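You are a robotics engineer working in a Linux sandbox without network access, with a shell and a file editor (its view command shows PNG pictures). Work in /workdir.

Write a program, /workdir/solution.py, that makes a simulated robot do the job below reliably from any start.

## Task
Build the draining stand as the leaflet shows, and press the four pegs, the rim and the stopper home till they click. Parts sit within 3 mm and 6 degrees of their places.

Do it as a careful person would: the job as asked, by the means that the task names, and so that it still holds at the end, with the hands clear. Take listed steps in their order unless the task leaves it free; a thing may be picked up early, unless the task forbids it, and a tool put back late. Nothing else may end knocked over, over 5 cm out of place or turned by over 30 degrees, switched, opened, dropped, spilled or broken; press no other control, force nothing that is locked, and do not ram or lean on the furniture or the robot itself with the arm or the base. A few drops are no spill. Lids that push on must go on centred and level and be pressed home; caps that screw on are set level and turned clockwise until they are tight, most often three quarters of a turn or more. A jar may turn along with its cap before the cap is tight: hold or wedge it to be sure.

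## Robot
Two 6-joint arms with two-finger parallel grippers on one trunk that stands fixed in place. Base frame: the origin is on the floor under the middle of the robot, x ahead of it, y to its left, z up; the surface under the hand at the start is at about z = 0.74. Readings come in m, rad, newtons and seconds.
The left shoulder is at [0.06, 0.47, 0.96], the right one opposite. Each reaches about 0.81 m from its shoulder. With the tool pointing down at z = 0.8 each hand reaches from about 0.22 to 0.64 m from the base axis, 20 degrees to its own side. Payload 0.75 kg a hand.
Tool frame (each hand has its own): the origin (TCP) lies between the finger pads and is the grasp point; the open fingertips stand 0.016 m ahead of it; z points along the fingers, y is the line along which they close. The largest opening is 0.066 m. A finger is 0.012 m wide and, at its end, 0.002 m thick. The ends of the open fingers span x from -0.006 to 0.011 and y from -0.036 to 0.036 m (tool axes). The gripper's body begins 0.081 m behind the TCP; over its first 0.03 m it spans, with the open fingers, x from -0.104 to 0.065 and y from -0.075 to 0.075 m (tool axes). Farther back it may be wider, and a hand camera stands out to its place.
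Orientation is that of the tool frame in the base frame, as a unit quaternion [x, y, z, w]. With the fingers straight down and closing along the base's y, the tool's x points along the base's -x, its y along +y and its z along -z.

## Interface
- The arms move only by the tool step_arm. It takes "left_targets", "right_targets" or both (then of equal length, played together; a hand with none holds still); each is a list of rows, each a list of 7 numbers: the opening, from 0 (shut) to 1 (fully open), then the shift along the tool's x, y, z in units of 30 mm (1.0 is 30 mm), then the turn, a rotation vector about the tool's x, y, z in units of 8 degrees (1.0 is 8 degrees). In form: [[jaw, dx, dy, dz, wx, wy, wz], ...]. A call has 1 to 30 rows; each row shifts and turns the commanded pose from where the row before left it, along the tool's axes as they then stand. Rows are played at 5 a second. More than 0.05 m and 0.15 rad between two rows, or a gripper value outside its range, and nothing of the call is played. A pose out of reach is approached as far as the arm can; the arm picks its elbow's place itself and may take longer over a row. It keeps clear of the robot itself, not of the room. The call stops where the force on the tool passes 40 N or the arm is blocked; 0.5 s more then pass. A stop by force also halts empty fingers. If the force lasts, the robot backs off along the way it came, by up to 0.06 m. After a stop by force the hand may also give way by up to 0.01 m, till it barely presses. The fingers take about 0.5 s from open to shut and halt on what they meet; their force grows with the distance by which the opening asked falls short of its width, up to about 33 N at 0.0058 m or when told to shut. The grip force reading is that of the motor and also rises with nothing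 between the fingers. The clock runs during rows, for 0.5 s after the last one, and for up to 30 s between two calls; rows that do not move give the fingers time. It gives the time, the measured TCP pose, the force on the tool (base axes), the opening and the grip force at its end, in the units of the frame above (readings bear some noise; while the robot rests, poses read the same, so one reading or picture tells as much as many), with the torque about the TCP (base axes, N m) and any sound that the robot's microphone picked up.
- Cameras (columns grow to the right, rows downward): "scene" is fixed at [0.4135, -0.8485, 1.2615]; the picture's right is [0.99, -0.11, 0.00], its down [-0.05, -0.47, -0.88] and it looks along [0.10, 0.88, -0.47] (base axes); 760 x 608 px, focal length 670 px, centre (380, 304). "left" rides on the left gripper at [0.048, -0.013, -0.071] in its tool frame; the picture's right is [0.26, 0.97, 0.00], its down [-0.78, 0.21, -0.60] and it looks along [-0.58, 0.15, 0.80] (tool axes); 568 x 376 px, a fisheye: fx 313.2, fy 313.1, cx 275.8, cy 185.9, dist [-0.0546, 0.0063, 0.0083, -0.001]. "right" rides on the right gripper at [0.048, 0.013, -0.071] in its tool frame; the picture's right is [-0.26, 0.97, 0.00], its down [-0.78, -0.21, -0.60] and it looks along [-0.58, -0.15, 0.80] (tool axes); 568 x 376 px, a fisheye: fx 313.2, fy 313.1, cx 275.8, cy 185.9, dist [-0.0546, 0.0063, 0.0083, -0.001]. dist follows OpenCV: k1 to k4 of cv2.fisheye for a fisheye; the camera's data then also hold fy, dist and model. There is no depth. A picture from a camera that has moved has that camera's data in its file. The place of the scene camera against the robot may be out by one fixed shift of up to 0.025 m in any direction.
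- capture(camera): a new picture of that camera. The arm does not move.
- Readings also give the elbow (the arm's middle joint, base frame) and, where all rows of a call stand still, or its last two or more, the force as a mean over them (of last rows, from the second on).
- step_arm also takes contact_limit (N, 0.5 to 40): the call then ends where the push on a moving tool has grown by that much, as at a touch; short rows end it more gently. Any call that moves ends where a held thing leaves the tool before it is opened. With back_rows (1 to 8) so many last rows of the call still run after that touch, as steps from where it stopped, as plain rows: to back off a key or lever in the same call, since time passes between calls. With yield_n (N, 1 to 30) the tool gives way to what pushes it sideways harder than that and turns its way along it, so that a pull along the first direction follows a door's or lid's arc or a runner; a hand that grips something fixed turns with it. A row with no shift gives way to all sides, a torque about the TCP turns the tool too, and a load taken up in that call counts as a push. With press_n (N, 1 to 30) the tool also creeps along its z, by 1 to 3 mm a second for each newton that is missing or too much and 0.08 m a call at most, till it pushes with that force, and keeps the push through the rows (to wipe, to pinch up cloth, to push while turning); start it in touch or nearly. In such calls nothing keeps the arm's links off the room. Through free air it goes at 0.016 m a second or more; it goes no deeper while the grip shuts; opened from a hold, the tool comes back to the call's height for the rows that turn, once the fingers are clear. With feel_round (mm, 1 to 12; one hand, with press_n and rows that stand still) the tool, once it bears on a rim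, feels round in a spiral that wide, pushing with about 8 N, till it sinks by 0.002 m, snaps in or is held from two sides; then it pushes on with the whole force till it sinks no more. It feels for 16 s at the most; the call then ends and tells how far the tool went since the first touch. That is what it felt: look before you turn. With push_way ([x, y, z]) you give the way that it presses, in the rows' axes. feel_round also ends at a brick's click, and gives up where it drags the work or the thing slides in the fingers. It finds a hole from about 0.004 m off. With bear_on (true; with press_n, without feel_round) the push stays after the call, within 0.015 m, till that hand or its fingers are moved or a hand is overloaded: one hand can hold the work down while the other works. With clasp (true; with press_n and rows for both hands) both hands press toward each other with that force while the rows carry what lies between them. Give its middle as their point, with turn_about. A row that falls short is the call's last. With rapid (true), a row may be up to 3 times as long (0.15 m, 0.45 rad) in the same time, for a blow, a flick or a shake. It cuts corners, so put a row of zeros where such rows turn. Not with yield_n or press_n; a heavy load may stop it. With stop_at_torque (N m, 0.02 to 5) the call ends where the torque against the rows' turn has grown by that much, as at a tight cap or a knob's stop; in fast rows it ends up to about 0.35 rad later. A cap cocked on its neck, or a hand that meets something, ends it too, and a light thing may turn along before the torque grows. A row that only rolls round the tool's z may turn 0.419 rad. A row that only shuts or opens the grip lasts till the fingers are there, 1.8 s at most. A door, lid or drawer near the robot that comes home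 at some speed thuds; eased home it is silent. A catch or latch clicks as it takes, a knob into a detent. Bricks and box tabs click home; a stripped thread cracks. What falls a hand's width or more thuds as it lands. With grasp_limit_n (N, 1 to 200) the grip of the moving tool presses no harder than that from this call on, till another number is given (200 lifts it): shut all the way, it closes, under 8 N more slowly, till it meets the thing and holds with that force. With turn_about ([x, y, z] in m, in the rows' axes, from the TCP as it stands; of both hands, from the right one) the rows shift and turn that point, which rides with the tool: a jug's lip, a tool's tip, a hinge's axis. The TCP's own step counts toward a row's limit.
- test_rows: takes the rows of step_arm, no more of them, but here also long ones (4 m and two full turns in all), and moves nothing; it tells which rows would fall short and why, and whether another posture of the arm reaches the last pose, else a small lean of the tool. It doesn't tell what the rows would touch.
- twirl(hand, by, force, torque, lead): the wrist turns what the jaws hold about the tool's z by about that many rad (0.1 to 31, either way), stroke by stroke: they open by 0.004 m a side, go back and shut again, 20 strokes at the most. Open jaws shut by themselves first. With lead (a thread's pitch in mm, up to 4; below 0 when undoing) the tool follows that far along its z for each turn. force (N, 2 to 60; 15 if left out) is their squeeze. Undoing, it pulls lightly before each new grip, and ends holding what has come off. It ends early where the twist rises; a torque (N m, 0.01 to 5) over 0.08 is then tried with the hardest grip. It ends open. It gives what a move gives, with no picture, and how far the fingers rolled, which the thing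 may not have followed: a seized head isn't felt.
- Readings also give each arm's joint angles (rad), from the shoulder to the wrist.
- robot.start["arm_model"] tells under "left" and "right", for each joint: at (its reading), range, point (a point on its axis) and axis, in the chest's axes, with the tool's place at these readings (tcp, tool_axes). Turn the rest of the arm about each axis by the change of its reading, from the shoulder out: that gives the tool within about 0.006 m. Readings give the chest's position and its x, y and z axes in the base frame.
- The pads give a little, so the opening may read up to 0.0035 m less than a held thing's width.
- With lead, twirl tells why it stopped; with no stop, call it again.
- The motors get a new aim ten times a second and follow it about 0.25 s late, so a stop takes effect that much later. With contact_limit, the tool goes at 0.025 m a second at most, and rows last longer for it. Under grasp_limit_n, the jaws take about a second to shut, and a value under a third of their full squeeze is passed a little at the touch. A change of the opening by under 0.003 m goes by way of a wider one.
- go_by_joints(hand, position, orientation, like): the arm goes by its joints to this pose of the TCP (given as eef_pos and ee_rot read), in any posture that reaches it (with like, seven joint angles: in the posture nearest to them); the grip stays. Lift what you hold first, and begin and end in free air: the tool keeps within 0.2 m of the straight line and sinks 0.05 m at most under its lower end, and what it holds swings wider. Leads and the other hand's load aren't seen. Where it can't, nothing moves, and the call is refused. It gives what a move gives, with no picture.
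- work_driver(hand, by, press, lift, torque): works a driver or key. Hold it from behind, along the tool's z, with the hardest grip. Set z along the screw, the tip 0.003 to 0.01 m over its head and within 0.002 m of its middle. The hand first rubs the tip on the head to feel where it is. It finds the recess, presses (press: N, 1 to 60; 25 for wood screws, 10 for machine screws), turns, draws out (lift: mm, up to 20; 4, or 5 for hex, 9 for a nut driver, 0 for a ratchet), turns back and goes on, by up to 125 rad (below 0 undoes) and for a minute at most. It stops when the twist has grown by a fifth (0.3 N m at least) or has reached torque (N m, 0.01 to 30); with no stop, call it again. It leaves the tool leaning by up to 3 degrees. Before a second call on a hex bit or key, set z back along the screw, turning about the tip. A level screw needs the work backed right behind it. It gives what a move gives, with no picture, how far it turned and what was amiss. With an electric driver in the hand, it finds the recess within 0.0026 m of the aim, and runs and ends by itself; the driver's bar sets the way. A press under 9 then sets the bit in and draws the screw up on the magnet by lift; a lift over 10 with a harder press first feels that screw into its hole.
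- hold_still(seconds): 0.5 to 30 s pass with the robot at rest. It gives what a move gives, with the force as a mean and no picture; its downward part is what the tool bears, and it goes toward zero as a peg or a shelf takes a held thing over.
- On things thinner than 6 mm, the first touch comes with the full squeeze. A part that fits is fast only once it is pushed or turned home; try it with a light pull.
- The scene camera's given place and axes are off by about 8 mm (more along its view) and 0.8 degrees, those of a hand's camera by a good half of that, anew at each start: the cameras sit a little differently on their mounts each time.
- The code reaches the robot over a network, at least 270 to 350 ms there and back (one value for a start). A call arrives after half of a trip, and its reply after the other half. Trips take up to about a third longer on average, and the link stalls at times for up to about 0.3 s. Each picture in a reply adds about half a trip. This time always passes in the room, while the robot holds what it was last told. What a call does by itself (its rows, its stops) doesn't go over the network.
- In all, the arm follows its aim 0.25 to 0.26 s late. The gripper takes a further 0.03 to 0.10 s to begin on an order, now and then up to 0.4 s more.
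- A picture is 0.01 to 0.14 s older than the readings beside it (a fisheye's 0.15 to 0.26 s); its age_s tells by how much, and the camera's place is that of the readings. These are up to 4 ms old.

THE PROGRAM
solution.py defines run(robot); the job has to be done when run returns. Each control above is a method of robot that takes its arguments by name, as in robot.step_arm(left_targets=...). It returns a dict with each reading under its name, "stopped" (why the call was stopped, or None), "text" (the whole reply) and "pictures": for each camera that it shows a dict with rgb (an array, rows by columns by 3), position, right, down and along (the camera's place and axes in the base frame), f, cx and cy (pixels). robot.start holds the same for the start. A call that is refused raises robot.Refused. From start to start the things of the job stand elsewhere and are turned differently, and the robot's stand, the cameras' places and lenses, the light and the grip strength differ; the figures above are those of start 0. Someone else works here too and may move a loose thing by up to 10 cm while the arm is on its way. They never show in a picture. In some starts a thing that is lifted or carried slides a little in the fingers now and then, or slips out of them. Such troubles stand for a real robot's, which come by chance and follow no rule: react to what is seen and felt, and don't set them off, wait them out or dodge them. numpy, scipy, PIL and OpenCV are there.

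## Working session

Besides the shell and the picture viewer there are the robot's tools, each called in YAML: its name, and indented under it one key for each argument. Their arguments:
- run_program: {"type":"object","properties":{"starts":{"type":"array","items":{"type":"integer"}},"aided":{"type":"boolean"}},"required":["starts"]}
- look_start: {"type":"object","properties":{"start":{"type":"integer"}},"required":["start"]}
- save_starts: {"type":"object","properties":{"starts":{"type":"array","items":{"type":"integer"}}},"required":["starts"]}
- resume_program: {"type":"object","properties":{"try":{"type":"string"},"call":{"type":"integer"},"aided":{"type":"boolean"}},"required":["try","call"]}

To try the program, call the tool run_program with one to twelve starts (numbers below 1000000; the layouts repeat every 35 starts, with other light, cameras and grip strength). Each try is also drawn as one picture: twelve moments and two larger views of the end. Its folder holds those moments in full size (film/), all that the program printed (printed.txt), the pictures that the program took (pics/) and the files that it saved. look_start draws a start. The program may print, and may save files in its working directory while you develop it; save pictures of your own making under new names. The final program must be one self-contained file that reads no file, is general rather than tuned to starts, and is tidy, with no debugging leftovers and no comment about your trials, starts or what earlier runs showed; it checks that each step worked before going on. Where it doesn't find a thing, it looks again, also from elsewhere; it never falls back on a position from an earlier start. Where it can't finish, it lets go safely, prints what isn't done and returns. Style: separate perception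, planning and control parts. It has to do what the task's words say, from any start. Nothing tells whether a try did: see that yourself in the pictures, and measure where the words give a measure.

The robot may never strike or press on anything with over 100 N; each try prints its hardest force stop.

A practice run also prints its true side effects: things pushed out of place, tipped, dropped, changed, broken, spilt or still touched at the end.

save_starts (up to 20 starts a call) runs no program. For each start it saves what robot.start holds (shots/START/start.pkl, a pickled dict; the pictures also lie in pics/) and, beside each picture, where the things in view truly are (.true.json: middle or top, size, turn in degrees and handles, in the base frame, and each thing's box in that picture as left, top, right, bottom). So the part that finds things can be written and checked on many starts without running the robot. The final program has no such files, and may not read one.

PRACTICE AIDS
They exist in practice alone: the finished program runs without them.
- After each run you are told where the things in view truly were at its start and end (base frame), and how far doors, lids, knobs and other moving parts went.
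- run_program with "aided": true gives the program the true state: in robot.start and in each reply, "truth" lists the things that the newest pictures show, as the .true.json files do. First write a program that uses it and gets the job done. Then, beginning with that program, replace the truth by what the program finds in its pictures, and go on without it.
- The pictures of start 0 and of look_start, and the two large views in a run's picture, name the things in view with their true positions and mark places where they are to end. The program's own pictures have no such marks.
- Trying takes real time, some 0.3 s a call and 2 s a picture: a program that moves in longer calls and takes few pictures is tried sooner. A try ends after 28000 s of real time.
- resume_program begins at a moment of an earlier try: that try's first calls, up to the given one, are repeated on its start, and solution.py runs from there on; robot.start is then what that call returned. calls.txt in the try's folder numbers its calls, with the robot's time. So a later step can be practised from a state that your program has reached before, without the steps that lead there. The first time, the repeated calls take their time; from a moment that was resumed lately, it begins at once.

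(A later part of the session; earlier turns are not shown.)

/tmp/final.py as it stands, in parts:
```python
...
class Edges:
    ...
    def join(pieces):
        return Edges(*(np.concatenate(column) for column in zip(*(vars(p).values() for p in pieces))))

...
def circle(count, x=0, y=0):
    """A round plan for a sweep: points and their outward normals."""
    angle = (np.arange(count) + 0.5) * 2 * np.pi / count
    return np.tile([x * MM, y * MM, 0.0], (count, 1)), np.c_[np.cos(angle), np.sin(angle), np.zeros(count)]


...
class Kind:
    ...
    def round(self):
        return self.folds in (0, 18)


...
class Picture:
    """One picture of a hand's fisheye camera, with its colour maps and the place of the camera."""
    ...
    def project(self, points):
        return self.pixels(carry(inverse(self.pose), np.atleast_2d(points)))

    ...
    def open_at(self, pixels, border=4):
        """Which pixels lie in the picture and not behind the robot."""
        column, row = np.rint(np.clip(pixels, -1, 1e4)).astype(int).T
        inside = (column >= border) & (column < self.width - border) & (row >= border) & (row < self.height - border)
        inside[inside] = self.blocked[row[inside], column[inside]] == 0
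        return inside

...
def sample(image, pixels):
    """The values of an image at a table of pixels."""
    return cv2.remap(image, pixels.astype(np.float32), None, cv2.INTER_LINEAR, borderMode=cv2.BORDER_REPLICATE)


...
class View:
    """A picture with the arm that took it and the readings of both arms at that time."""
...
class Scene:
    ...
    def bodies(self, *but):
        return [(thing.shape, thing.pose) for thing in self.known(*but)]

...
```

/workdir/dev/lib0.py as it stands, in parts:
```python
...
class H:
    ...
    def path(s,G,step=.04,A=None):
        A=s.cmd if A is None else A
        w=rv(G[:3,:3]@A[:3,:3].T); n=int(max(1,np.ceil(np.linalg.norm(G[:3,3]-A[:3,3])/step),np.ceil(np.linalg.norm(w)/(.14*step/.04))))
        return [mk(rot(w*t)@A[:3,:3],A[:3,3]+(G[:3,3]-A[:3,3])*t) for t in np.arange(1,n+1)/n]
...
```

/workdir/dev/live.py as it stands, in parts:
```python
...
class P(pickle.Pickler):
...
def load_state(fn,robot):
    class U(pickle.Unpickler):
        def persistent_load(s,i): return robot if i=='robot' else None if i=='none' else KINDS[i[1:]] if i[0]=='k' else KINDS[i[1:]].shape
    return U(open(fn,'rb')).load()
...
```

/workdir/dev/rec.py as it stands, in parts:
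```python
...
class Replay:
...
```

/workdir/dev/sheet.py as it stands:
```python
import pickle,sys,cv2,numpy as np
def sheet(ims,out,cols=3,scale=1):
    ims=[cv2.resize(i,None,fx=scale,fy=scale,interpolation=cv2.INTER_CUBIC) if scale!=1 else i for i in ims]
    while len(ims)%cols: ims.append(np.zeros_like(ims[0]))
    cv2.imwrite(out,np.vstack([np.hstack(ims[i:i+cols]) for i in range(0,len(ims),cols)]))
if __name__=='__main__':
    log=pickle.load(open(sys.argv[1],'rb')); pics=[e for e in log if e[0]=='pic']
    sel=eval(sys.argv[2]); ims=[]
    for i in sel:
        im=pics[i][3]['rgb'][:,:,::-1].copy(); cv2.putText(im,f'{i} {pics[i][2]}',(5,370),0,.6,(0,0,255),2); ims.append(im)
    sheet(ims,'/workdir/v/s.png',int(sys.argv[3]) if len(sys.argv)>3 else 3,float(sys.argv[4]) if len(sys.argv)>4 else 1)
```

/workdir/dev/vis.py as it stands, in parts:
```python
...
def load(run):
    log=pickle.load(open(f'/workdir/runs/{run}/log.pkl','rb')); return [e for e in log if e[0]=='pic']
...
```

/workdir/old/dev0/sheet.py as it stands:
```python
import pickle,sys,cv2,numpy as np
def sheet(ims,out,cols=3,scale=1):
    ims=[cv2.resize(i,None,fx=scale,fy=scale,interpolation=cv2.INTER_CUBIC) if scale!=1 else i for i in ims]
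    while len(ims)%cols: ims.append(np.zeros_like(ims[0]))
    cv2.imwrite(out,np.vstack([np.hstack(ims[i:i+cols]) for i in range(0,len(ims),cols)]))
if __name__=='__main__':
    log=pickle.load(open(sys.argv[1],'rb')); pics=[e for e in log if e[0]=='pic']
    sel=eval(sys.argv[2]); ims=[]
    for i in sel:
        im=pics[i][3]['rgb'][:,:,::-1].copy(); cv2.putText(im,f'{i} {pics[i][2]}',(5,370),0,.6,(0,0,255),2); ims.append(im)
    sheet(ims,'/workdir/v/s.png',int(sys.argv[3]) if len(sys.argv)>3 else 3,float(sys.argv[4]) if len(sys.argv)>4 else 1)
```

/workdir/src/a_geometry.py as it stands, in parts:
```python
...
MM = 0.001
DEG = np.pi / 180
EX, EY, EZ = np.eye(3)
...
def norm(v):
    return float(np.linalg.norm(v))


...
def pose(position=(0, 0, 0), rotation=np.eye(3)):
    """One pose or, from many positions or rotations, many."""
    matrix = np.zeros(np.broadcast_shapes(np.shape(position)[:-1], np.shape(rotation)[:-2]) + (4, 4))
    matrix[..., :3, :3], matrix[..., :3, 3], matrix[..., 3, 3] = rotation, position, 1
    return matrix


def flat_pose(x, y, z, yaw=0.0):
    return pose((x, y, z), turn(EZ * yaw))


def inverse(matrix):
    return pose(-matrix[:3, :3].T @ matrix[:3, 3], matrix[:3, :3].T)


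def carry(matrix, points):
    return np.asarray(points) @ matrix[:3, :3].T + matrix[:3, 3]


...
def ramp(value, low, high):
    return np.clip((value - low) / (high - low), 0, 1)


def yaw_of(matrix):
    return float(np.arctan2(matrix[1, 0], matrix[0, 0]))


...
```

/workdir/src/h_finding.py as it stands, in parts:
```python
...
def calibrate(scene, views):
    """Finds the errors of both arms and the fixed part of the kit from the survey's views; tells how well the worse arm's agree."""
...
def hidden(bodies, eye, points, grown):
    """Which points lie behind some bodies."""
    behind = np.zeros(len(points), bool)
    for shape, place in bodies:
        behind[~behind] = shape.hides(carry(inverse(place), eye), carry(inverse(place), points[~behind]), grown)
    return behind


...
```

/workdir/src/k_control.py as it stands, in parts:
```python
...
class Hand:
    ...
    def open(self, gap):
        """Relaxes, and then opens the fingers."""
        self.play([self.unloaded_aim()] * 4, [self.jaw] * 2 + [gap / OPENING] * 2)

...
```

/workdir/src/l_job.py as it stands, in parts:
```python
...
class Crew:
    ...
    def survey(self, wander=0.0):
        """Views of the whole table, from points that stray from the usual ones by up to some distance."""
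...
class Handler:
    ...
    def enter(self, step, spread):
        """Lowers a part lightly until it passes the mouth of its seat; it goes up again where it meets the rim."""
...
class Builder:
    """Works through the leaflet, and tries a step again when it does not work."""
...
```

```bash
cd /workdir; sed -n 130,474p src/g_scene.py
```

```text
        elbow, wrist, tool = self.chain.links(joints + self.errors(joints))
        footing = self.footing()
        return carry(footing, elbow), carry(footing, wrist), footing @ tool

    def tool(self, joints=None):
        return self.links(self.joints if joints is None else joints)[2]

    def camera(self):
        return self.tool() @ self.mount.value

    def solve(self, tools):
        """The readings at which the tool truly is at one pose or many; NaN where it cannot get there."""
        true = self.chain.backward(inverse(self.footing()) @ tools)
        return true - self.errors(true - self.errors(true))

    def tool_rows(self, point):
        """How the tool's step about a point depends on the arm's unknowns."""
        joints = self.joints + self.errors(self.joints)
        turning = lever(self.tool()[:3, 3], point) @ in_axes(self.stand.value[:3, :3]) @ self.chain.jacobian(joints)
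        return self.belief.rows((self.stand, lever(self.stand.value[:3, 3], point)), (self.offsets, turning),
                                (self.slack, turning), (self.sag, turning * (self.loads(self.joints) - USUAL_LOADS)))

    def riding_rows(self, unknown, point):
        """The same for a frame that rides on the tool."""
        tool = self.tool()
        own = lever(carry(tool, unknown.value[:3, 3]), point) @ in_axes(tool[:3, :3])
        return self.tool_rows(point) + self.belief.rows((unknown, own))

    def hulls(self):
        """The gripper and the forearm as convex pieces in the base frame."""
        elbow, wrist, tool = self.links(self.joints)
        cube = corners(30, 30, -30, 30) * MM
        return [carry(tool, hull) for hull in finger_hulls(self.gap) + body_hulls(self.side)] \
            + [np.vstack([cube + wrist, cube + elbow])]


class Thing:
    """A thing of the job. Its unknown is its pose in the base frame or, while it is held, in the tool's."""

    def __init__(self, kind, belief):
        self.kind, self.shape, self.belief = kind, kind.shape, belief
        self.unknown = belief.add(np.eye(4), 0)
        self.found, self.holder, self.rests_on, self.taken_from = False, None, None, np.eye(4)
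        self.toppled = False        # whether it has ever been found lying

    @property
    def pose(self):
        return self.holder.tool() @ self.unknown.value if self.holder else self.unknown.value

    @property
    def middle(self):
        return carry(self.pose, self.shape.middle)

    @property
    def ends_swapped(self):
        """The motion, in its own frame, that makes its top its foot."""
        return pose(2 * self.shape.middle, UPTURNED)

    def rows(self, point):
        if self.holder:
            return self.holder.riding_rows(self.unknown, point)
        return self.belief.rows((self.unknown, lever(self.pose[:3, 3], point)))

    def play(self, covariance, pivot=None, place=None):
        """The covariance of the thing's step from that of a motion about a pivot; a round thing has no spin."""
        place = self.pose if place is None else place
        middle = carry(place, self.shape.middle)
        to_middle, unspun = lever(middle if pivot is None else pivot, middle), np.eye(6)
        if self.kind.folds == 0:
            unspun[3:, 3:] -= 0.99 * np.outer(place[:3, 2], place[:3, 2])
        matrix = lever(middle, place[:3, 3]) @ unspun @ to_middle
        return matrix @ covariance @ matrix.T

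    def spin(self, place, angle):
        """The covariance of a turn about its own axis, for a round thing that shows it."""
        axis = np.r_[0, 0, 0, place[:3, 2]] * (self.kind.folds > 2)
        return np.outer(axis, axis) * angle ** 2

    def sliding(self, shift, angle):
        """The covariance of a held thing's step as it slides and turns between the pads."""
        tool = self.holder.tool()
        axes = in_axes(tool[:3, :3])
        return self.play(axes @ scatter(np.array([1, 0.1, 1]) * shift, np.array([0.35, 1, 0.35]) * angle) @ axes.T, carry(tool, PINCH))

    def doubts(self):
        """Ever wider covariances of a step that the thing may have made unseen."""
        if self.holder:
            return [self.sliding(3 * MM, 6 * DEG), self.sliding(8 * MM, 18 * DEG)]
        if self.kind in CARRIERS:
            return [lying_flat(4 * MM, 2 * DEG), lying_flat(14 * MM, 4 * DEG), lying_flat(40 * MM, 2 * DEG)]
        if self.rests_on:
            return [self.play(scatter(2 * MM, 3 * DEG))]
        return [self.play(lying_flat(4 * MM, 6 * DEG, 1.5 * MM, 2 * DEG)) + self.spin(self.pose, 5 * DEG),
                self.play(lying_flat(12 * MM, 20 * DEG, 3 * MM, 4 * DEG)) + self.spin(self.pose, 7 * DEG)]

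    def expect(self, place, covariance, beside=None):
        """Starts afresh from a pose, which may be known only against another thing."""
        self.found, self.holder, self.rests_on = True, None, None
        self.belief.rewrite(self.unknown, place, beside.rows(place[:3, 3]) if beside else self.belief.rows())
        self.belief.loosen(self.unknown, covariance)

    def attach(self, arm):
        place, tool = self.pose, arm.tool()
        rows = in_axes(tool[:3, :3].T) @ (self.rows(place[:3, 3]) - arm.tool_rows(place[:3, 3]))
        self.belief.rewrite(self.unknown, inverse(tool) @ place, rows)
        self.holder, self.rests_on, self.taken_from = arm, None, place

    def turn_over(self):
        """Swaps the ends of a thing whose outline is the same either way."""
        old, new = self.unknown.value, self.unknown.value @ self.ends_swapped
        self.belief.rewrite(self.unknown, new, self.belief.rows((self.unknown, lever(old[:3, 3], new[:3, 3]))))

    def lose(self):
        """Keeps only the place where the thing last was."""
        self.unknown.value = self.pose
        self.found, self.holder, self.rests_on = False, None, None

    def detach(self):
        place = self.pose
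        self.belief.rewrite(self.unknown, place, self.rows(place[:3, 3]))
        self.holder = None


@dataclass(eq=False)
class View:
    """A picture with the arm that took it and the readings of both arms at that time."""
    picture: Picture
    arm: Arm
    postures: dict
    fits: dict

    @cached_property
    def blobs(self):
        return Blobs(self.picture)

    def coloured(self, colour):
        """How well each pixel fits a colour; steel is told by its perforations."""
        return np.minimum(5 * self.blobs.map(STEEL, 4), 1) if colour == STEEL else self.picture.colours[colour]


class Scene:
    """All that is known about the arms and the things."""

    def __init__(self, start):
        belief = self.belief = Belief()
        self.left, self.right = self.arms = [Arm(name, start, belief) for name in ("left", "right")]
        kinds = [BASE, MAT, HOOP_HOLDER, PEG_HOLDER, BAR, SLEEVE, RIM, GRID, STOPPER] + [RAIL] * 2 + [HOOP] * 6 + [PEG] * 4
        self.things = [Thing(kind, belief) for kind in kinds]
        self.base, self.mat, self.hoop_holder, self.peg_holder, self.bar, self.sleeve, self.rim, self.grid, self.stopper = self.things[:9]
        self.rails, self.hoops, self.pegs = self.things[9:11], self.things[11:17], self.things[17:]
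        self.holders = [self.hoop_holder, self.peg_holder]
        self.loose_parts = [self.bar, *self.rails, self.sleeve, self.rim, self.grid, self.stopper]
        self.searching, self.noise = True, FIT_NOISE      # while a search is on, things may stand anywhere
        self.failed_grips = []                            # poses of the tool at which a grip has not worked

    def other(self, arm):
        return self.right if arm is self.left else self.left

    def held(self, arm):
        return next((thing for thing in self.things if thing.holder is arm), None)

    def free_arms(self):
        return [arm for arm in self.arms if not self.held(arm)]

    def level(self, points):
        """The height of the mat or the table under points."""
        local = np.abs(carry(inverse(self.mat.pose), points))
        on_mat = (local[..., 0] < MAT.shape.high[0]) & (local[..., 1] < MAT.shape.high[1])
        return np.where(on_mat, MAT_TOP, TABLE_TOP)

    def riders(self, thing):
        """A thing and the parts that sit on it."""
        return [thing] + [part for part in self.known() if part.rests_on is thing]

    def stand(self):
        return self.riders(self.base)

    def shake(self, things, covariance, motion=np.eye(4)):
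        """Moves things together, and allows for a further step of the first one that takes the others along."""
        spread = np.zeros((len(self.belief.covariance), 6))
        for thing in things:
            if thing.holder:
                spread[thing.unknown.span] = in_axes(thing.holder.tool()[:3, :3].T)
            else:
                self.belief.rewrite(thing.unknown, motion @ thing.pose, in_axes(motion[:3, :3]) @ thing.rows(thing.pose[:3, 3]))
                spread[thing.unknown.span] = lever(things[0].pose[:3, 3], thing.pose[:3, 3])
        self.belief.covariance += spread @ covariance @ spread.T

    def known(self, *but):
        return [thing for thing in self.things if thing.found and thing not in but]

    @contextmanager
    def without(self, things):
        """Plans as though some known things were not there."""
        for thing in things:
            thing.found = False
        try:
            yield
        finally:
            for thing in things:
                thing.found = True

    @contextmanager
    def base_shifted(self, shift):
        """Plans as though the base had been slid."""
        before = self.belief.state()
        self.shake(self.stand(), np.zeros((6, 6)), pose(shift))
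        try:
            yield
        finally:
            self.belief.restore(before)

    @contextmanager
    def search(self):
        self.searching = True
        try:
            yield
        finally:
            self.searching = False

    def bodies(self, *but):
        return [(thing.shape, thing.pose) for thing in self.known(*but)]

    def surroundings(self):
        return [(shape, self.mat.pose) for shape in SURROUNDINGS if self.mat.found]

    def view(self, arm, data):
        return View(Picture(data, arm.cast), arm, {each: (each.joints, each.gap) for each in self.arms}, {})

    def enter(self, view):
        """Puts the arms where they were for a view, and its camera where it is now believed to have been."""
        for arm, (joints, gap) in view.postures.items():
            arm.move_to(joints)
            arm.gap = gap
        view.picture.pose = view.arm.camera()
        view.picture.block_out([hull for arm in self.arms for hull in arm.hulls()[:6 if arm is view.arm else None]])

    def against_camera(self, view, thing):
        point = thing.pose[:3, 3]
        return thing.rows(point) - view.arm.riding_rows(view.arm.mount, point)

    def fit(self, view, thing, doubt=0):
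        """How a thing fits a view that has been entered; nothing is learnt from it yet."""
        view.picture.pose = view.arm.camera()
        covariance = self.belief.spread(self.against_camera(view, thing)) + self.noise + doubt
        return align(view.picture, thing.shape, thing.pose, covariance, self.bodies(thing), view.blobs)

    def accept(self, view, thing, fit):
        evidence = fit.information @ difference(fit.pose, thing.pose) + fit.pull
        self.belief.learn(self.against_camera(view, thing), fit.information, evidence, self.noise)
        view.picture.pose = view.arm.camera()

    def learn_from(self, views, things):
        for view, thing in itertools.product(views, things):
            fit = view.fits[thing] = self.fit(view, thing)
            if convincing(fit):
                self.accept(view, thing, fit)

    def observe(self, views, *suspects):
        """Learns from all that the views of one moment show, the surest things first; the suspects may have moved."""
        for view in views:
            self.enter(view)
        self.learn_from(views, self.known(*(rider for thing in suspects for rider in self.riders(thing))))
        for thing in suspects:
            if thing is self.stopper and not thing.rests_on:
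                self.tell_ends(views, thing)
            self.track(views, thing)
            self.learn_from(views, self.riders(thing))
        for view in views: hook('observed', self, view)  # DEV

    def support(self, views, thing):
        """How many edge samples of a thing and its riders some views bear out, and what share of those on show."""
        return tally([self.fit(view, rider) for view in views for rider in self.riders(thing)])

    def tell_ends(self, views, thing):
        """Turns over a thing with a bore in one end, if some views show that bore at the other end or miss it at this one."""
        def bore():
            return sum(fit.creases for view in views if convincing(fit := self.fit(view, thing, thing.doubts()[0])))

        before = bore()
        thing.turn_over()
        if bore() < before + 1.9:
            thing.turn_over()
        else: hook('say', f'   TURNED ROUND {before}')  # DEV

    def taken(self, thing, place):
        """Whether a pose of a thing is filled by a known thing that looks like it."""
        points = carry(place, thing.shape.skin[::2])
        return any(np.mean(shape.distance(carry(inverse(other), points)) < 2 * MM) > 0.35
                   for shape, other in self.bodies(thing) if shape.colours & thing.shape.colours)

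    def track(self, views, thing):
        """Tries whether a thing has moved by one of ever wider doubts, and keeps what all the views bear out best."""
        before = chosen = self.belief.state()
        found, agreement = self.support(views, thing)
        was, old = (found, agreement), thing.pose  # DEV
        for (wide, doubt), view in itertools.product(enumerate(thing.doubts()), views):
            if found > 12 and agreement > 0.85:
                break
            self.belief.restore(before)
            fit = self.fit(view, thing, doubt)
            if convincing(fit):
                self.shake(self.riders(thing), doubt)
                self.accept(view, thing, fit)
                more, better = self.support(views, thing)
                if more * better > (1.5 if wide and better < 0.85 else 1.2) * found * agreement + 2:
                    chosen, found, agreement = self.belief.state(), more, better
        self.belief.restore(chosen)
        if chosen is not before: hook('say', f'   MOVED {thing.kind.name} {difference(thing.pose, old) * np.repeat([1e3, 1 / DEG], 3)} {was[0]:.0f} {was[1]:.2f} -> {found:.0f} {agreement:.2f}')  # DEV
        hook('tracked', self, thing, found, agreement)  # DEV

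    def shows(self, views, thing):
        """Whether some observed views bear out that a thing is where it is believed to be."""
        agreement = tally([view.fits[rider] for view in views for rider in self.riders(thing)])[1]
        return any(convincing(view.fits[thing]) for view in views) and (thing.kind not in CARRIERS or agreement > 0.55)

    def fit_mount(self, arm, views):
        """Finds the camera's place on the gripper from the outlines of the open fingers, however bright they show."""
        picture = Picture(dict(views[0].picture.data, rgb=np.median([view.picture.rgb for view in views], axis=0)))
        rows, here = -self.belief.rows((arm.mount, lever(arm.mount.value[:3, 3], np.zeros(3)))), np.eye(4)
        for noise in (scatter(1 * MM, 0.3 * DEG), FIT_NOISE):
            picture.pose, covariance, fits = arm.mount.value, self.belief.spread(rows) + FIT_NOISE, []
            for darkness in (80, 105, 130, 60):
                picture.colours[BLACK] = ramp(picture.smooth.max(axis=2), 1.25 * darkness, 0.75 * darkness)
                for start, reaches in ((here, (45, 30, 18)), (search(Blobs(picture), FINGERS, here, covariance, ()), ())):
                    fits.append(refine(picture, FINGERS, start, here, covariance, (), (*reaches, 10, 5, 3, 2)))
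            fit = max(fits, key=merit)
            self.belief.learn(rows, fit.information, fit.information @ difference(fit.pose, here) + fit.pull, noise)
        arm.lens.pose = arm.mount.value
        arm.lens.block_out(finger_hulls(OPENING) + finger_hulls(OPENING - 6 * MM))


def convincing(fit):
    return fit is not None and fit.agreement > 0.45 and fit.found > 12 and fit.surprise < 7


def tally(fits):
    """The number of edge samples that some fits found in their places, and their share of all on show."""
    found, shown = (sum(getattr(fit, name) for fit in fits if fit) for name in ("found", "shown"))
    return found, found / max(shown, 1)


def hook(*args):  # DEV
    for f in HOOKS: f(*args)  # DEV
HOOKS = []  # DEV
```

```bash
cd /workdir; cat src/b_shapes.py; cat dev/par.sh; ls /tmp/S_*.pkl | wc -l; cat dev/t7.py; ls dev
```

```text
from a_geometry import *  # DEV
# ======================================================================================
# Shapes: the edges that a thing shows to a camera, and the room that it takes up.
# Their constructors take millimetres.
# ======================================================================================

GREEN, WOOD, BROWN, WHITE, BLACK, BLUE, STEEL = range(7)

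# An outline parts a colour from any other, a crease a bright face from a darker one,
# a spot is the crease round one of the sleeve's perforations, and a seam is any change of shade.
OUTLINE, CREASE, SPOT, SEAM = range(4)


@dataclass
class Edges:
    """Samples of edges: place, tangent and the way to the side that has the colour (or is brighter)."""
    point: np.ndarray
    tangent: np.ndarray
    inward: np.ndarray
    colour: np.ndarray
    kind: np.ndarray
    weight: np.ndarray

    @staticmethod
    def of(point, tangent, inward, colour, kind, weight=1.0):
        n = len(point)
        return Edges(point, np.broadcast_to(tangent, (n, 3)), np.broadcast_to(inward, (n, 3)),
                     np.full(n, colour), np.full(n, kind), np.full(n, weight))

    @staticmethod
    def join(pieces):
        return Edges(*(np.concatenate(column) for column in zip(*(vars(p).values() for p in pieces))))

    def __getitem__(self, chosen):
        return Edges(*(column[chosen] for column in vars(self).values()))

    def __len__(self):
        return len(self.point)


def circle(count, x=0, y=0):
    """A round plan for a sweep: points and their outward normals."""
    angle = (np.arange(count) + 0.5) * 2 * np.pi / count
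    return np.tile([x * MM, y * MM, 0.0], (count, 1)), np.c_[np.cos(angle), np.sin(angle), np.zeros(count)]


def rectangle(half_x, half_y, spacing, radius=0.0, x=0, y=0):
    """A plan for a sweep: points round a rectangle with rounded corners and their outward normals."""
    points, normals = [], []
    for quarter in range(4):
        spin = turn(EZ * quarter * np.pi / 2)
        a, b = (half_x, half_y) if quarter % 2 == 0 else (half_y, half_x)
        count = max(5, int(2 * (b - radius) / spacing))
        side = [(a, t, 0) for t in ((np.arange(count) + 0.5) / count * 2 - 1) * (b - radius)]
        out = [EX] * count
        steps = int(np.ceil(2 * radius / spacing))
        for angle in (np.arange(steps) + 0.5) / max(steps, 1) * np.pi / 2:
            out.append((np.cos(angle), np.sin(angle), 0))
            side.append((a - radius + radius * out[-1][0], b - radius + radius * out[-1][1], 0))
        points.append(np.array(side) @ spin.T)
        normals.append(np.array(out) @ spin.T)
    return (np.vstack(points) + (x, y, 0)) * MM, np.vstack(normals)


class Sweep:
    """A profile of (outward offset, height) corners, counter-clockwise, swept round a plan.

    Corners named in creases show even between two faces, the flatter one being the brighter.
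    The outline is of the given kind and weight.
    """

    def __init__(self, plan, profile, colour, creases=None, outline=(OUTLINE, 1.0)):
        self.centre, self.outward = plan
        self.profile = np.array(profile, float) * MM
        self.colour, self.creases, self.outline = colour, creases or {}, outline
        self.tangent = np.cross(EZ, self.outward)
        self.rings = self.centre + self.profile[:, 0, None, None] * self.outward + self.profile[:, 1, None, None] * EZ
        step = unit(np.diff(self.profile, axis=0))
        self.along = step[:, 0, None, None] * self.outward + step[:, 1, None, None] * EZ
        self.normals = step[:, 1, None, None] * self.outward - step[:, 0, None, None] * EZ
        self.convex = step[:-1, 0] * step[1:, 1] - step[:-1, 1] * step[1:, 0] > 0
        self.brighter_after = np.abs(step[1:, 0]) > np.abs(step[:-1, 0])
        self.round = bool(np.ptp(self.centre, axis=0).max() < 1e-9)

    def edges(self, eye):
        facing = np.sum(unit(eye - self.rings[:-1]) * self.normals, axis=2)
        pieces = []
        for k in np.flatnonzero(self.convex) + 1:
            ring, before, after = self.rings[k], facing[k - 1], facing[k]
            border = (before > 0) != (after > 0)
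            if k in self.creases:
                shown = (before > 0.12) & (after > 0.12)
                if not self.outline or self.outline[0] == SEAM:
                    shown = (after if self.brighter_after[k - 1] else before) > 0.12
                    border &= ~shown
                bright = self.along[k] if self.brighter_after[k - 1] else -self.along[k - 1]
                pieces.append(Edges.of(ring[shown], self.tangent[shown], bright[shown], self.colour, CREASE, self.creases[k]))
            if self.outline:
                inward = -(self.normals[k - 1] + self.normals[k])
                pieces.append(Edges.of(ring[border], self.tangent[border], inward[border], self.colour, *self.outline))
        return pieces + (self.flanks(eye) if self.round and self.outline else [])

    def flanks(self, eye):
        """The straight outlines of the outer walls of a round thing."""
        offset = eye - self.centre[0]
        bearing, distance = np.arctan2(offset[1], offset[0]), max(norm(offset[:2]), 1e-9)
        pieces = []
        for (r0, z0), (r1, z1) in zip(self.profile[:-1], self.profile[1:]):
            if z1 - z0 < 2.5 * MM:
                continue
            cosine = (r0 + (r1 - r0) * (offset[2] - z0) / (z1 - z0)) / distance
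            if abs(cosine) > 0.98:
                continue
            count = max(2, int((z1 - z0) / (2 * MM)))
            t = ((np.arange(count) + 0.5) / count)[:, None]
            for side in (1, -1):
                out = turn(EZ * (bearing + side * np.arccos(cosine)))[:, 0]
                low, high = self.centre[0] + r0 * out + z0 * EZ, self.centre[0] + r1 * out + z1 * EZ
                pieces.append(Edges.of(low + t * (high - low), unit(high - low), -out, self.colour, *self.outline))
        return pieces


class Holes:
    """The mouths of dark holes, given by their middles, their axes and their radii."""

    def __init__(self, centres, axes, radii, colour, kind=CREASE, weight=1.0, count=14):
        centres = np.array(centres, float)
        axes, radii = np.broadcast_to(axes, centres.shape), np.broadcast_to(radii, len(centres))
        outward = np.array([circle(count)[1] @ turn_between(EZ, axis).T for axis in axes])
        self.axis = np.repeat(axes, count, axis=0)
        ring = (centres[:, None] + radii[:, None, None] * outward).reshape(-1, 3) * MM
        outward = outward.reshape(-1, 3)
        self.all = Edges.of(ring, np.cross(self.axis, outward), outward, colour, kind, weight)

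    def edges(self, eye):
        return [self.all[np.sum(unit(eye - self.all.point) * self.axis, axis=1) > 0.35]]


class Wire:
    """A round wire along a line of points."""

    def __init__(self, line, radius, colour):
        self.line, self.radius, self.colour = line * MM, radius * MM, colour
        self.tangent = unit(np.gradient(line, axis=0))

    def edges(self, eye):
        across = np.cross(self.tangent, unit(eye - self.line))
        clear = np.linalg.norm(across, axis=1) > 0.2
        across = unit(across[clear])
        return [Edges.of(self.line[clear] + side * self.radius * across, self.tangent[clear], -side * across,
                         self.colour, OUTLINE) for side in (1, -1)]


class Block:
    """A solid box with its faces along the axes."""

    def __init__(self, half_x, half_y, low, high, x=0, y=0):
        self.low, self.high = np.array([x - half_x, y - half_y, low]) * MM, np.array([x + half_x, y + half_y, high]) * MM

    def cuts(self, eye, points, grown):
        """Which of the lines from the eye to the points pass through the solid."""
        way = points - eye
        way = np.where(np.abs(way) < 1e-9, 1e-9, way)
        a, b = (self.low - grown - eye) / way, (self.high + grown - eye) / way
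        return np.maximum(np.minimum(a, b).max(axis=1), 0) < np.minimum(np.maximum(a, b).min(axis=1), 1)

    def distance(self, points):
        beyond = np.maximum(self.low - points, points - self.high)
        return np.linalg.norm(np.maximum(beyond, 0), axis=-1) + np.minimum(beyond.max(axis=-1), 0)


class Tube:
    """A solid tube, or with no bore a rod, along z."""

    def __init__(self, bore, radius, low, high, x=0, y=0):
        self.centre, self.bore, self.radius = np.array([x, y]) * MM, bore * MM, radius * MM
        self.low, self.high = np.array([x - radius, y - radius, low]) * MM, np.array([x + radius, y + radius, high]) * MM

    def cuts(self, eye, points, grown):
        way = points - eye
        rise = np.where(np.abs(way[:, 2]) < 1e-9, 1e-9, way[:, 2])
        a, b = (self.low[2] - grown - eye[2]) / rise, (self.high[2] + grown - eye[2]) / rise
        first, last = np.maximum(np.minimum(a, b), 0), np.minimum(np.maximum(a, b), 1)
        start, flat = eye[:2] - self.centre, way[:, :2]
        nearest = np.clip(-(flat @ start) / np.maximum(np.sum(flat ** 2, axis=1), 1e-12), first, last)
        off = [np.linalg.norm(start + t[:, None] * flat, axis=1) for t in (nearest, first, last)]
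        return (first < last) & (off[0] < self.radius + grown) & (np.maximum(off[1], off[2]) > self.bore - grown)

    def distance(self, points):
        off = np.linalg.norm(points[..., :2] - self.centre, axis=-1)
        across = np.maximum(off - self.radius, self.bore - off) if self.bore else off - self.radius
        along = np.maximum(self.low[2] - points[..., 2], points[..., 2] - self.high[2])
        return np.hypot(np.maximum(across, 0), np.maximum(along, 0)) + np.minimum(np.maximum(across, along), 0)


class Beads:
    """A row of solid balls."""

    def __init__(self, centres, radius):
        self.centres, self.radius = centres * MM, radius * MM
        self.low, self.high = self.centres.min(axis=0) - self.radius, self.centres.max(axis=0) + self.radius

    def cuts(self, eye, points, grown):
        way, to_balls = points - eye, self.centres - eye
        length2 = np.sum(way ** 2, axis=1)[:, None]
        dots = way @ to_balls.T
        t = np.clip(dots / length2, 0, 1)
        gap2 = np.sum(to_balls ** 2, axis=1) - 2 * t * dots + t * t * length2
        return gap2.min(axis=1) < (self.radius + grown) ** 2

    def distance(self, points):
        gap2 = np.sum(points ** 2, axis=-1)[..., None] - 2 * points @ self.centres.T + np.sum(self.centres ** 2, axis=1)
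        return np.sqrt(np.maximum(gap2.min(axis=-1), 0)) - self.radius


class Hull:
    """A convex solid, given by its corners in metres."""

    def __init__(self, corners):
        self.corners, self.low, self.high = corners, corners.min(axis=0), corners.max(axis=0)
        hull = ConvexHull(corners)
        self.triangles, self.planes = corners[hull.simplices], np.unique(hull.equations.round(6), axis=0)

    def cuts(self, eye, points, grown):
        normals = self.planes[:, :3]
        outside, rate = normals @ eye + self.planes[:, 3] - grown, (points - eye) @ normals.T
        t = -outside / np.where(np.abs(rate) < 1e-9, 1e-9, rate)
        return np.where(rate <= -1e-9, t, 0).max(axis=1).clip(0) < np.where(rate > -1e-9, t, 1).min(axis=1).clip(max=1)

    def distance(self, points):
        beyond = np.linalg.norm(np.maximum(np.maximum(self.low - points, points - self.high), 0), axis=-1)
        faces = (points @ self.planes[:, :3].T + self.planes[:, 3]).max(axis=-1)
        return np.where(faces > 0, np.maximum(faces, beyond), faces)

    def surface(self, spacing):
        """The corners, and further points spread over the faces."""
        shares = np.array([(a, b, 24 - a - b) for a in range(25) for b in range(25 - a)]) / 24
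        points, chosen = (shares @ self.triangles).reshape(-1, 3), [self.corners[0]]
        points = np.vstack([self.corners, points])
        gaps = np.full(len(points), np.inf)
        while gaps.max() > 0.7 * spacing:
            gaps = np.minimum(gaps, np.linalg.norm(points - chosen[-1], axis=1))
            chosen.append(points[len(chosen) if len(chosen) < len(self.corners) else np.argmax(gaps)])
        return np.array(chosen)


class Shape:
    """A thing in its own frame: the origin is in the middle of its foot, z is up."""

    def __init__(self, drawing, solids):
        self.drawing, self.solids = drawing, solids
        self.low, self.high = np.min([s.low for s in solids], axis=0), np.max([s.high for s in solids], axis=0)
        self.middle, half = (self.low + self.high) / 2, (self.high - self.low) / 2
        self.size = norm(half)
        self.bounds = Block(*half[:2] / MM, self.low[2] / MM, self.high[2] / MM, *self.middle[:2] / MM)

    def edges(self, eye):
        """The edges that show from a point in the thing's frame."""
        found = Edges.join([piece for element in self.drawing for piece in element.edges(eye)])
        return found[~self.hides(eye, found.point + 1.5 * MM * unit(eye - found.point), -0.7 * MM)]

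    def hides(self, eye, points, grown):
        hidden = np.zeros(len(points), bool)
        near = np.flatnonzero(self.bounds.cuts(eye, points, grown))
        if len(near):
            for solid in self.solids:
                hidden[near] |= solid.cuts(eye, points[near], grown)
        return hidden

    def distance(self, points):
        return np.min([solid.distance(points) for solid in self.solids], axis=0)

    def outward(self, points):
        return unit(np.stack([self.distance(points + 1e-4 * e) - self.distance(points - 1e-4 * e) for e in np.eye(3)], axis=1))

    @cached_property
    def skin(self):
        """Points spread over the thing's surface."""
        axes = [np.linspace(a, b, int((b - a) / (7 * MM)) + 2) for a, b in zip(self.low, self.high)]
        points = np.array(list(itertools.product(*axes)))
        points = points[np.abs(self.distance(points)) < 4 * MM]
        for _ in range(2):
            points = points - self.outward(points) * self.distance(points)[:, None]
        return points

    @cached_property
    def colours(self):
        """Its colours; brown wood may pass for plain wood."""
        own = set(self.edges(np.ones(3)).colour)
        return own | {WOOD} if BROWN in own else own
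# par.sh script args...: runs a script on two halves of the arguments
s=$1; shift; export OMP_NUM_THREADS=1 OPENBLAS_NUM_THREADS=1
A=$(printf '%s\n' "$@" | awk 'NR%2==0'); B=$(printf '%s\n' "$@" | awk 'NR%2==1')
python $s $A > /tmp/a.txt 2>&1 & python $s $B > /tmp/b.txt 2>&1; wait; cat /tmp/a.txt /tmp/b.txt | cut -c1-${W:-250}
16
"""plans a whole build offline from a stored scene, with things teleported"""
from live import *
class FakeHandler:
    def __init__(s,S,out): s.S,s.out=S,out
    def put_aside(s,t,g,pl): s.out.append(f'<{t.kind.name[:5]} {g.arm.name[0]}{g.cost:.1f} to {pl[0,3]*1e3:.0f},{pl[1,3]*1e3:.0f}>'); t.expect(pl,scatter(1e-4,1e-4))
    def take(s,t,g): s.out.append(f'{t.kind.name[:3]} {g.arm.name[0]}{g.cost:.1f}')
    def haul(s,leg):
        S=s.S; g=haul_grasp(S,leg); s.out.append(f'[{leg[0]*1e3:.0f},{leg[1]*1e3:.0f} '+(f'{g.arm.name[0]}{g.cost:.1f}]' if g else 'NONE]')); S.shake(S.stand(),0*np.eye(6),pose(leg))
def plan_all(S,name):
    B=Builder.__new__(Builder); B.scene=S; B.stretches=leaflet(S); t0=time.time(); out=[]; B.handler=FakeHandler(S,out)
    for a in S.arms: a.joints=a.solve(pose((0.27, 0.46 * a.side, 1.02), DOWNWARD))
    for stretch in B.stretches:
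        try: B.bring_base(stretch,0)
        except Setback as e: out.append(f'FAIL({e})')
        for st in stretch:
            try: B.fetch(st)
            except Setback as e: out.append(f'FAIL({st.part.kind.name})')
            st.part.expect(st.place,scatter(1e-4,1e-4)); st.part.rests_on=S.base
    print(name[4:],f'{time.time()-t0:.0f}s',' '.join(out),flush=True)
if __name__=='__main__':
  for s in sys.argv[1:]: plan_all(load_state(f'/tmp/S_{s}.pkl',None),s)
G.pkl
__pycache__
a1.py
a2.py
a3.py
a4.py
a5.py
ba.py
cams.pkl
cams15.pkl
col.py
col2.py
col3.py
cp.py
e1.py
e2.py
e3.py
e4.py
e5.py
e6.py
e7.py
ed.py
jobs.py
k1.py
k2.py
k3.py
lg.py
lib0.py
live.py
m15.pkl
ovs.py
p1.py
p2.py
par.sh
pk.py
plot.py
poses5.pkl
q.py
q1.py
q2.py
q3.py
q4.py
q5.py
q6.py
q7.py
q8.py
q9.py
rec.py
rp.py
sheet.py
shp.py
t1.py
t10.py
t11.py
t12.py
t13.py
t14.py
t15.py
t16.py
t17.py
t18.py
t19.py
t2.py
t3.py
t4.py
t5.py
t6.py
t7.py
t8.py
t9.py
t_247.py
t_274.py
t_easel.py
v1.py
vis.py
w1.py
w2.py
w3.py
x1.py
x10.py
x2.py
x3.py
x4.py
x5.py
x6.py
x7.py
x8.py
x9.py
```

```bash
cd /workdir/dev; df -h /tmp | tail -1; cat > cache_sv.py <<'E'
"""cache_sv.py RUN...: stores the calibrated survey of runs"""
from live import *
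for run in sys.argv[1:]:
    d=f'/workdir/runs/{run}'; n=int(run.split('start')[1])
    R=rec.Replay(d+'/log.pkl',34)
    try:
        B=Builder(R); s=B.scene; views=B.crew.survey(0); a=calibrate(s,views)
    except BaseException as e: print(run,'no',type(e)); continue
    vs=[(v.arm.name,dict(v.picture.data,rgb=cv2.imencode('.png',v.picture.rgb)[1]),{a.name:p for a,p in v.postures.items()},v.picture.pose) for v in views]
    P(open(f'/tmp/V_{n%35}_{n}.pkl','wb')).dump((s,vs)); print(run,n%35,round(a,2),flush=True)
E
python - <<'E'
import glob,re,os
by={}
for d in sorted(glob.glob('/workdir/runs/0*_start*')):
    m=re.match(r'(\d+)_start(\d+)$',os.path.basename(d))
    if m and os.path.exists(d+'/log.pkl') and int(m[1])>=20: by[int(m[2])%35]=os.path.basename(d)
print(len(by),sorted(set(range(35))-set(by)))
open('/tmp/runs35.txt','w').write(' '.join(by[k] for k in [2]+[k for k in sorted(by) if k!=2]))
E
cat /tmp/runs35.txt; (bash par.sh cache_sv.py $(cat /tmp/runs35.txt) > /tmp/cache.txt 2>&1 &) ; sleep 100; cat /tmp/a.txt /tmp/b.txt
```

```text
/dev/vda        252G   36G   46G  44% /
35 []
026_start247 026_start245 024_start176 024_start178 026_start249 024_start180 026_start251 026_start252 024_start183 026_start254 026_start255 024_start186 025_start222 023_start153 026_start259 026_start260 023_start156 023_start157 025_start228 025_start229 026_start265 023_start161 025_start232 025_start233 026_start269 025_start235 025_start236 025_start237 023_start168 026_start274 025_start240 025_start241 025_start242 023_start173 025_start244026_start245 0 0.85
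024_start178 3 0.79
024_start180 5 0.83
026_start252 7 0.77
026_start247 2 0.79
024_start176 1 0.84
026_start249 4 0.84
```

```bash
cd /workdir/dev; python - <<'E'
import cv2
from sheet import sheet
ims=[]
for f in ('runs/026_start247/pics/000_scene.png','shots/34/pics/000_scene.png'):
    ims.append(cv2.imread('/workdir/'+f))
im=cv2.resize(ims[0][80:400,380:700],None,fx=3,fy=3,interpolation=cv2.INTER_CUBIC)
b=cv2.resize(ims[1],None,fx=960/608,fy=960/608,interpolation=cv2.INTER_CUBIC)
import numpy as np
cv2.imwrite('/workdir/v/s.png',np.hstack([im,b[:960]]))
E
```

```text
(no output)
```

View /workdir/v/s.png

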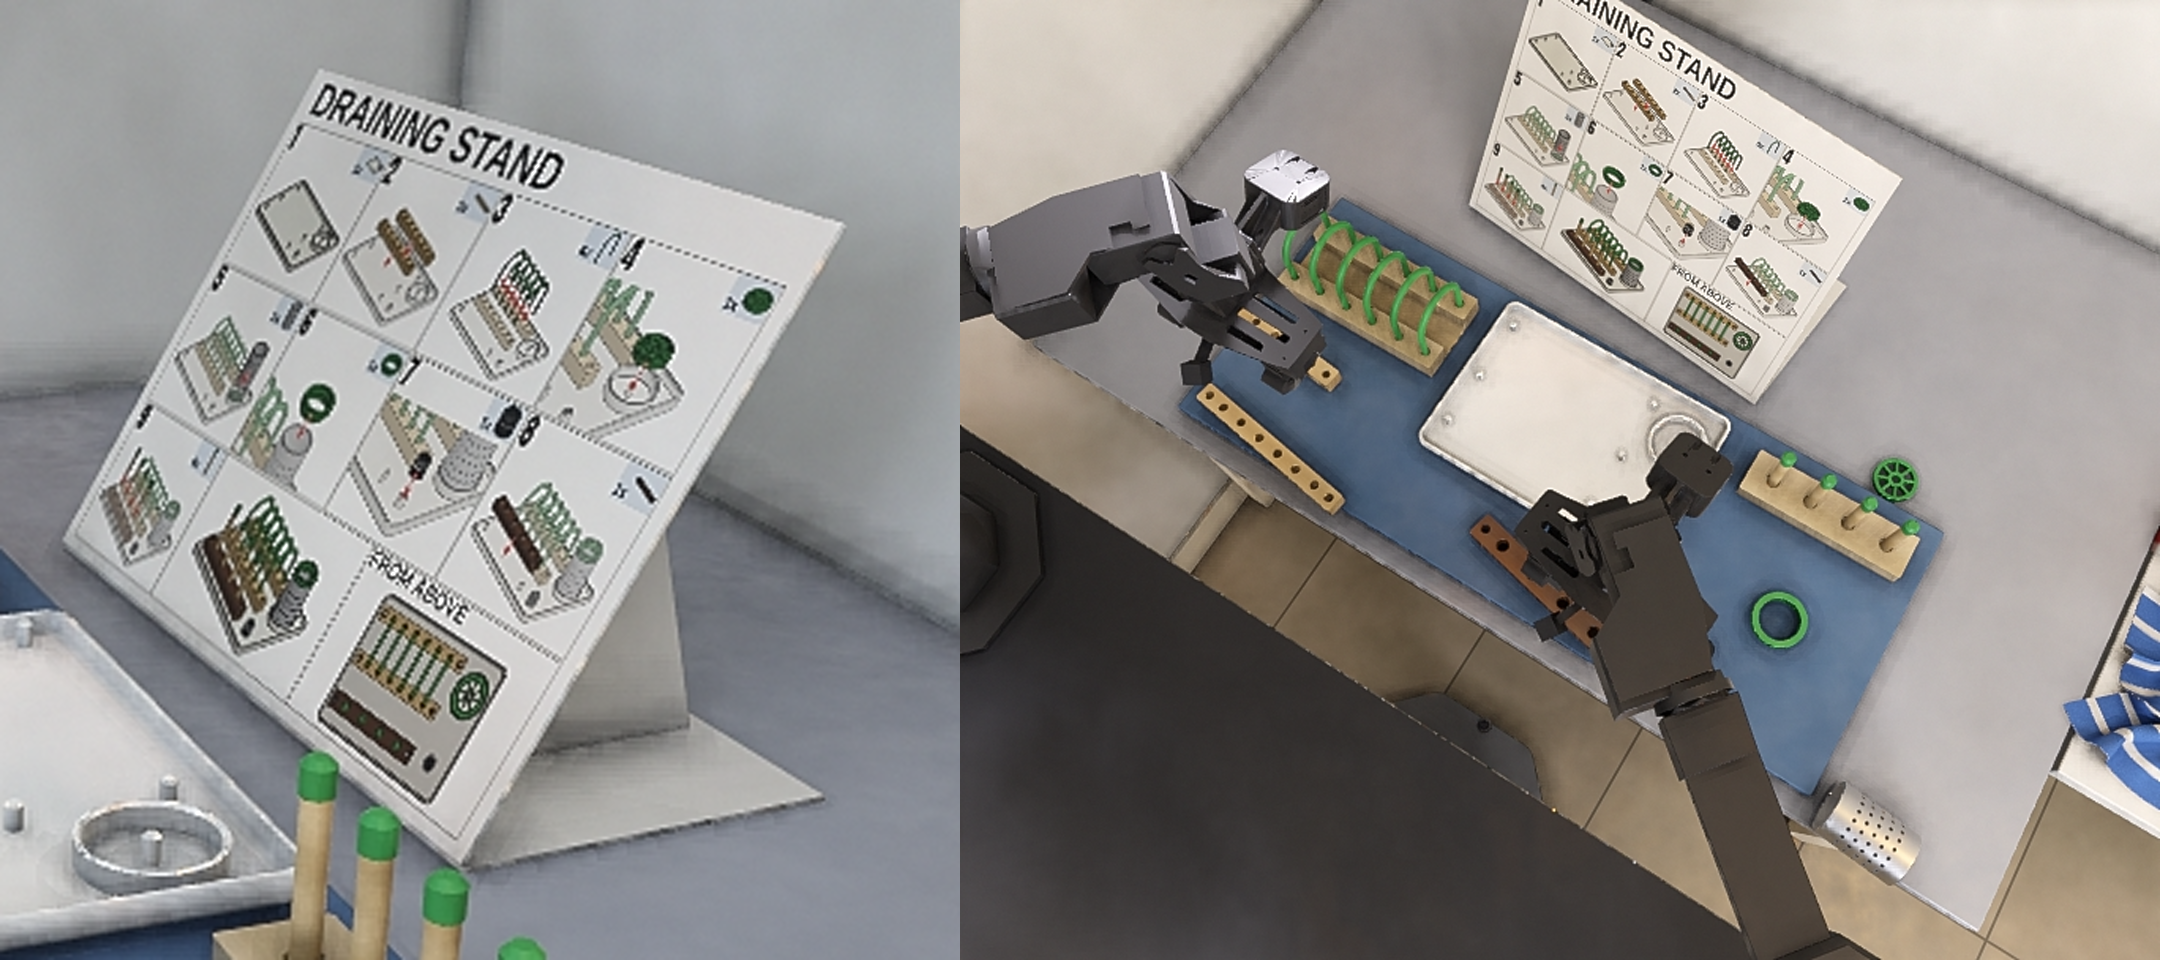

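```bash
cd /workdir/dev; python - <<'E'
import json,numpy as np
from scipy.optimize import least_squares
def cam(f):
    c=json.load(open(f)); 
    def pr(P):
        P=P-c['position']; z=P@c['along']; return np.c_[c['cx']+c['f']*(P@c['right'])/z,c['cy']+c['f']*(P@c['down'])/z]
    return pr
A=cam('/workdir/runs/026_start247/pics/000_scene.json'); Bc=cam('/workdir/shots/34/pics/000_scene.json')
pa=np.array([(319,69),(846,224),(63,541),(463,865),(824,797)])/3+(380,80)
pb=(np.array([(1901,178),(1470,205),(1753,398),(1847,286)])-(960,0))*608/960
def pts(W,D,H,F,x,y,a):
    L=np.array([(D,W/2,H),(D,-W/2,H),(0,W/2,.004),(0,-W/2,.004),(F,-W/2,0.002)]); R=np.array([[np.cos(a),-np.sin(a),0],[np.sin(a),np.cos(a),0],[0,0,1]])
    return L@R.T+(x,y,0.74)
r=least_squares(lambda p:(A(pts(*p))-pa).ravel(),[.4,.17,.25,.2,.7,.1,0]); print(r.x.round(4),r.fun.round(1))
r=least_squares(lambda p:(Bc(pts(*p)[1:])-pb).ravel(),[.4,.17,.25,.2,.7,.1,0]); print(r.x.round(4),r.fun.round(1))
E
cat /tmp/a.txt /tmp/b.txt | wc -l
```

```text
[0.4287 0.1544 0.267  0.1924 0.6968 0.1146 0.0548] [ 0.1 -0.2 -0.1  0.2  0.1 -0.2  0.1  0.8 -0.2 -0.7]
[ 0.4286  0.1781  0.233   0.1945  0.7083  0.0846 -0.1103] [-0.  -0.   0.4 -0.6  0.7  1.5 -1.2 -0.9]
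12
```

```bash
cd /workdir/dev; sed -n 1,130p ../src/a_geometry.py | grep -n "^def \|^import\|^from"; sed -n '/^def flat_pose/,/^$/p;/^def carry/,/^$/p;/^def pose/,/^$/p' ../src/a_geometry.py; cat > sv.py <<'E'
from live import *
def load_sv(f):
    s,vs=load_state(f,None); views=[]
    for name,data,post,cam in vs:
        arm=getattr(s,name); v=View(Picture(dict(data,rgb=cv2.imdecode(data['rgb'],1)),arm.cast),arm,{getattr(s,k):p for k,p in post.items()},{})
        s.enter(v); v.picture.pose=cam; views.append(v)
    return s,views
E
cat > t_fe.py <<'E'
from sv import *
from sheet import sheet
W,D,H=215,154,267
def print_map(p):
    shade=np.log(p.smooth.mean(axis=2)+12)
    ink=ramp(cv2.morphologyEx(shade,cv2.MORPH_BLACKHAT,np.ones((9,9))),0.08,0.2)
    return np.minimum(4*cv2.blur(ink.astype(np.float32),(9,9)),1)
def find_easel(scene,views):
    stands=scene.mat.pose@np.array([flat_pose(x*MM,0,-12*MM,yaw*DEG) for x in range(160,271,10) for yaw in range(-10,11,2)])
    ys,ups=np.arange(-390,391,6),np.r_[-30,-18,np.arange(18,140,12)]
    local=np.stack(np.broadcast_arrays(np.where(ups>0,ups*0.5,ups)[:,None],ys,np.maximum(ups,0)[:,None]*0.866),axis=-1)*MM
    points=(local.reshape(-1,3)@np.swapaxes(stands[:,:3,:3],1,2)+stands[:,None,:3,3]).reshape(-1,3)
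    total,count=0,1
    for v in views:
        p=v.picture; eye=p.pose[:3,3]
        pixels=p.project(points); shown=p.open_at(pixels)&(np.linalg.norm(points-eye,axis=1)<0.55)
        shown[shown]=~hidden(scene.bodies(),eye,points[shown],3*MM)
        total,count=total+shown*(sample(print_map(p),pixels.reshape(len(stands),-1,2)).ravel()-0.25),count+shown
    ev=(total/count).reshape(len(stands),len(ups),len(ys))
    window=np.abs(ys[:,None]-ys[np.abs(ys)<150])
    inside,beside=(window<W-10)*1.0,(window>W)*(window<W+25)*1.0
    scores=ev[:,ups>0].sum(axis=1)@(inside-beside)-ev[:,ups<0].sum(axis=1)@inside
    k,i=np.unravel_index(np.argmax(scores),scores.shape)
    return stands[k]@pose(ys[np.abs(ys)<150][i]*MM*EY),scores.max()
ims=[]
for f in sys.argv[1:]:
    s,views=load_sv(f); t0=time.process_time(); pl,sc=find_easel(s,views); loc=inverse(s.mat.pose)@pl
    print(f,(loc[:2,3]*1e3).round(),round(yaw_of(loc)/DEG),round(sc),round(time.process_time()-t0,1))
    for v in (views[4],views[1],views[9],views[12]):
        im=np.ascontiguousarray(v.picture.rgb[:,:,::-1]); cs=carry(pl,np.array([(D,W,H),(0,W,0),(0,-W,0),(D,-W,H)])*MM)
        for a,b in zip(cs,cs[1:]):
            for p in v.picture.project(np.linspace(a,b,70)):
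                if abs(p).max()<2000: cv2.circle(im,(int(p[0]),int(p[1])),1,(0,0,255),-1)
        cv2.putText(im,f[5:-4],(5,20),0,.6,(0,0,255),2); ims.append(im)
sheet(ims,'/workdir/v/s.png',4,0.85)
E
ls /tmp/V_* | wc -l; python t_fe.py $(ls /tmp/V_* | head -6)
```

```text
1:import itertools
2:from contextlib import contextmanager
3:from dataclasses import dataclass, field, replace
4:from functools import cached_property, lru_cache
6:import cv2
7:import numpy as np
8:from scipy import ndimage
9:from scipy.spatial import ConvexHull
10:from scipy.spatial.transform import Rotation
21:def unit(v):
26:def norm(v):
30:def skew(v):
34:def turn(vector):
39:def about_x(angle):
43:def about_y(angle):
48:def about_z(angle):
53:def turn_of(rotation):
58:def turn_between(a, b):
67:def pose(position=(0, 0, 0), rotation=np.eye(3)):
74:def flat_pose(x, y, z, yaw=0.0):
78:def inverse(matrix):
82:def carry(matrix, points):
86:def shifted(matrix, shift):
90:def nudged(matrix, step):
95:def difference(a, b):
100:def lever(origin, point):
107:def in_axes(rotation):
112:def scatter(shift, angle):
117:def ramp(value, low, high):
121:def yaw_of(matrix):
125:def angle_between(a, b):
129:def wrap(angle, period=2 * np.pi):
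def pose(position=(0, 0, 0), rotation=np.eye(3)):
    """One pose or, from many positions or rotations, many."""
    matrix = np.zeros(np.broadcast_shapes(np.shape(position)[:-1], np.shape(rotation)[:-2]) + (4, 4))
    matrix[..., :3, :3], matrix[..., :3, 3], matrix[..., 3, 3] = rotation, position, 1
    return matrix

def flat_pose(x, y, z, yaw=0.0):
    return pose((x, y, z), turn(EZ * yaw))

def carry(matrix, points):
    return np.asarray(points) @ matrix[:3, :3].T + matrix[:3, 3]

16
/tmp/V_0_245.pkl [203.  41.] 10 215 3.1
/tmp/V_10_255.pkl [168. -47.] 10 213 3.5
/tmp/V_11_186.pkl [196.  60.] -6 246 2.9
/tmp/V_12_222.pkl [191. -24.] 2 240 2.9
/tmp/V_13_153.pkl [196. -60.] -4 265 3.2
/tmp/V_14_259.pkl [204. 136.] -10 270 3.0
```

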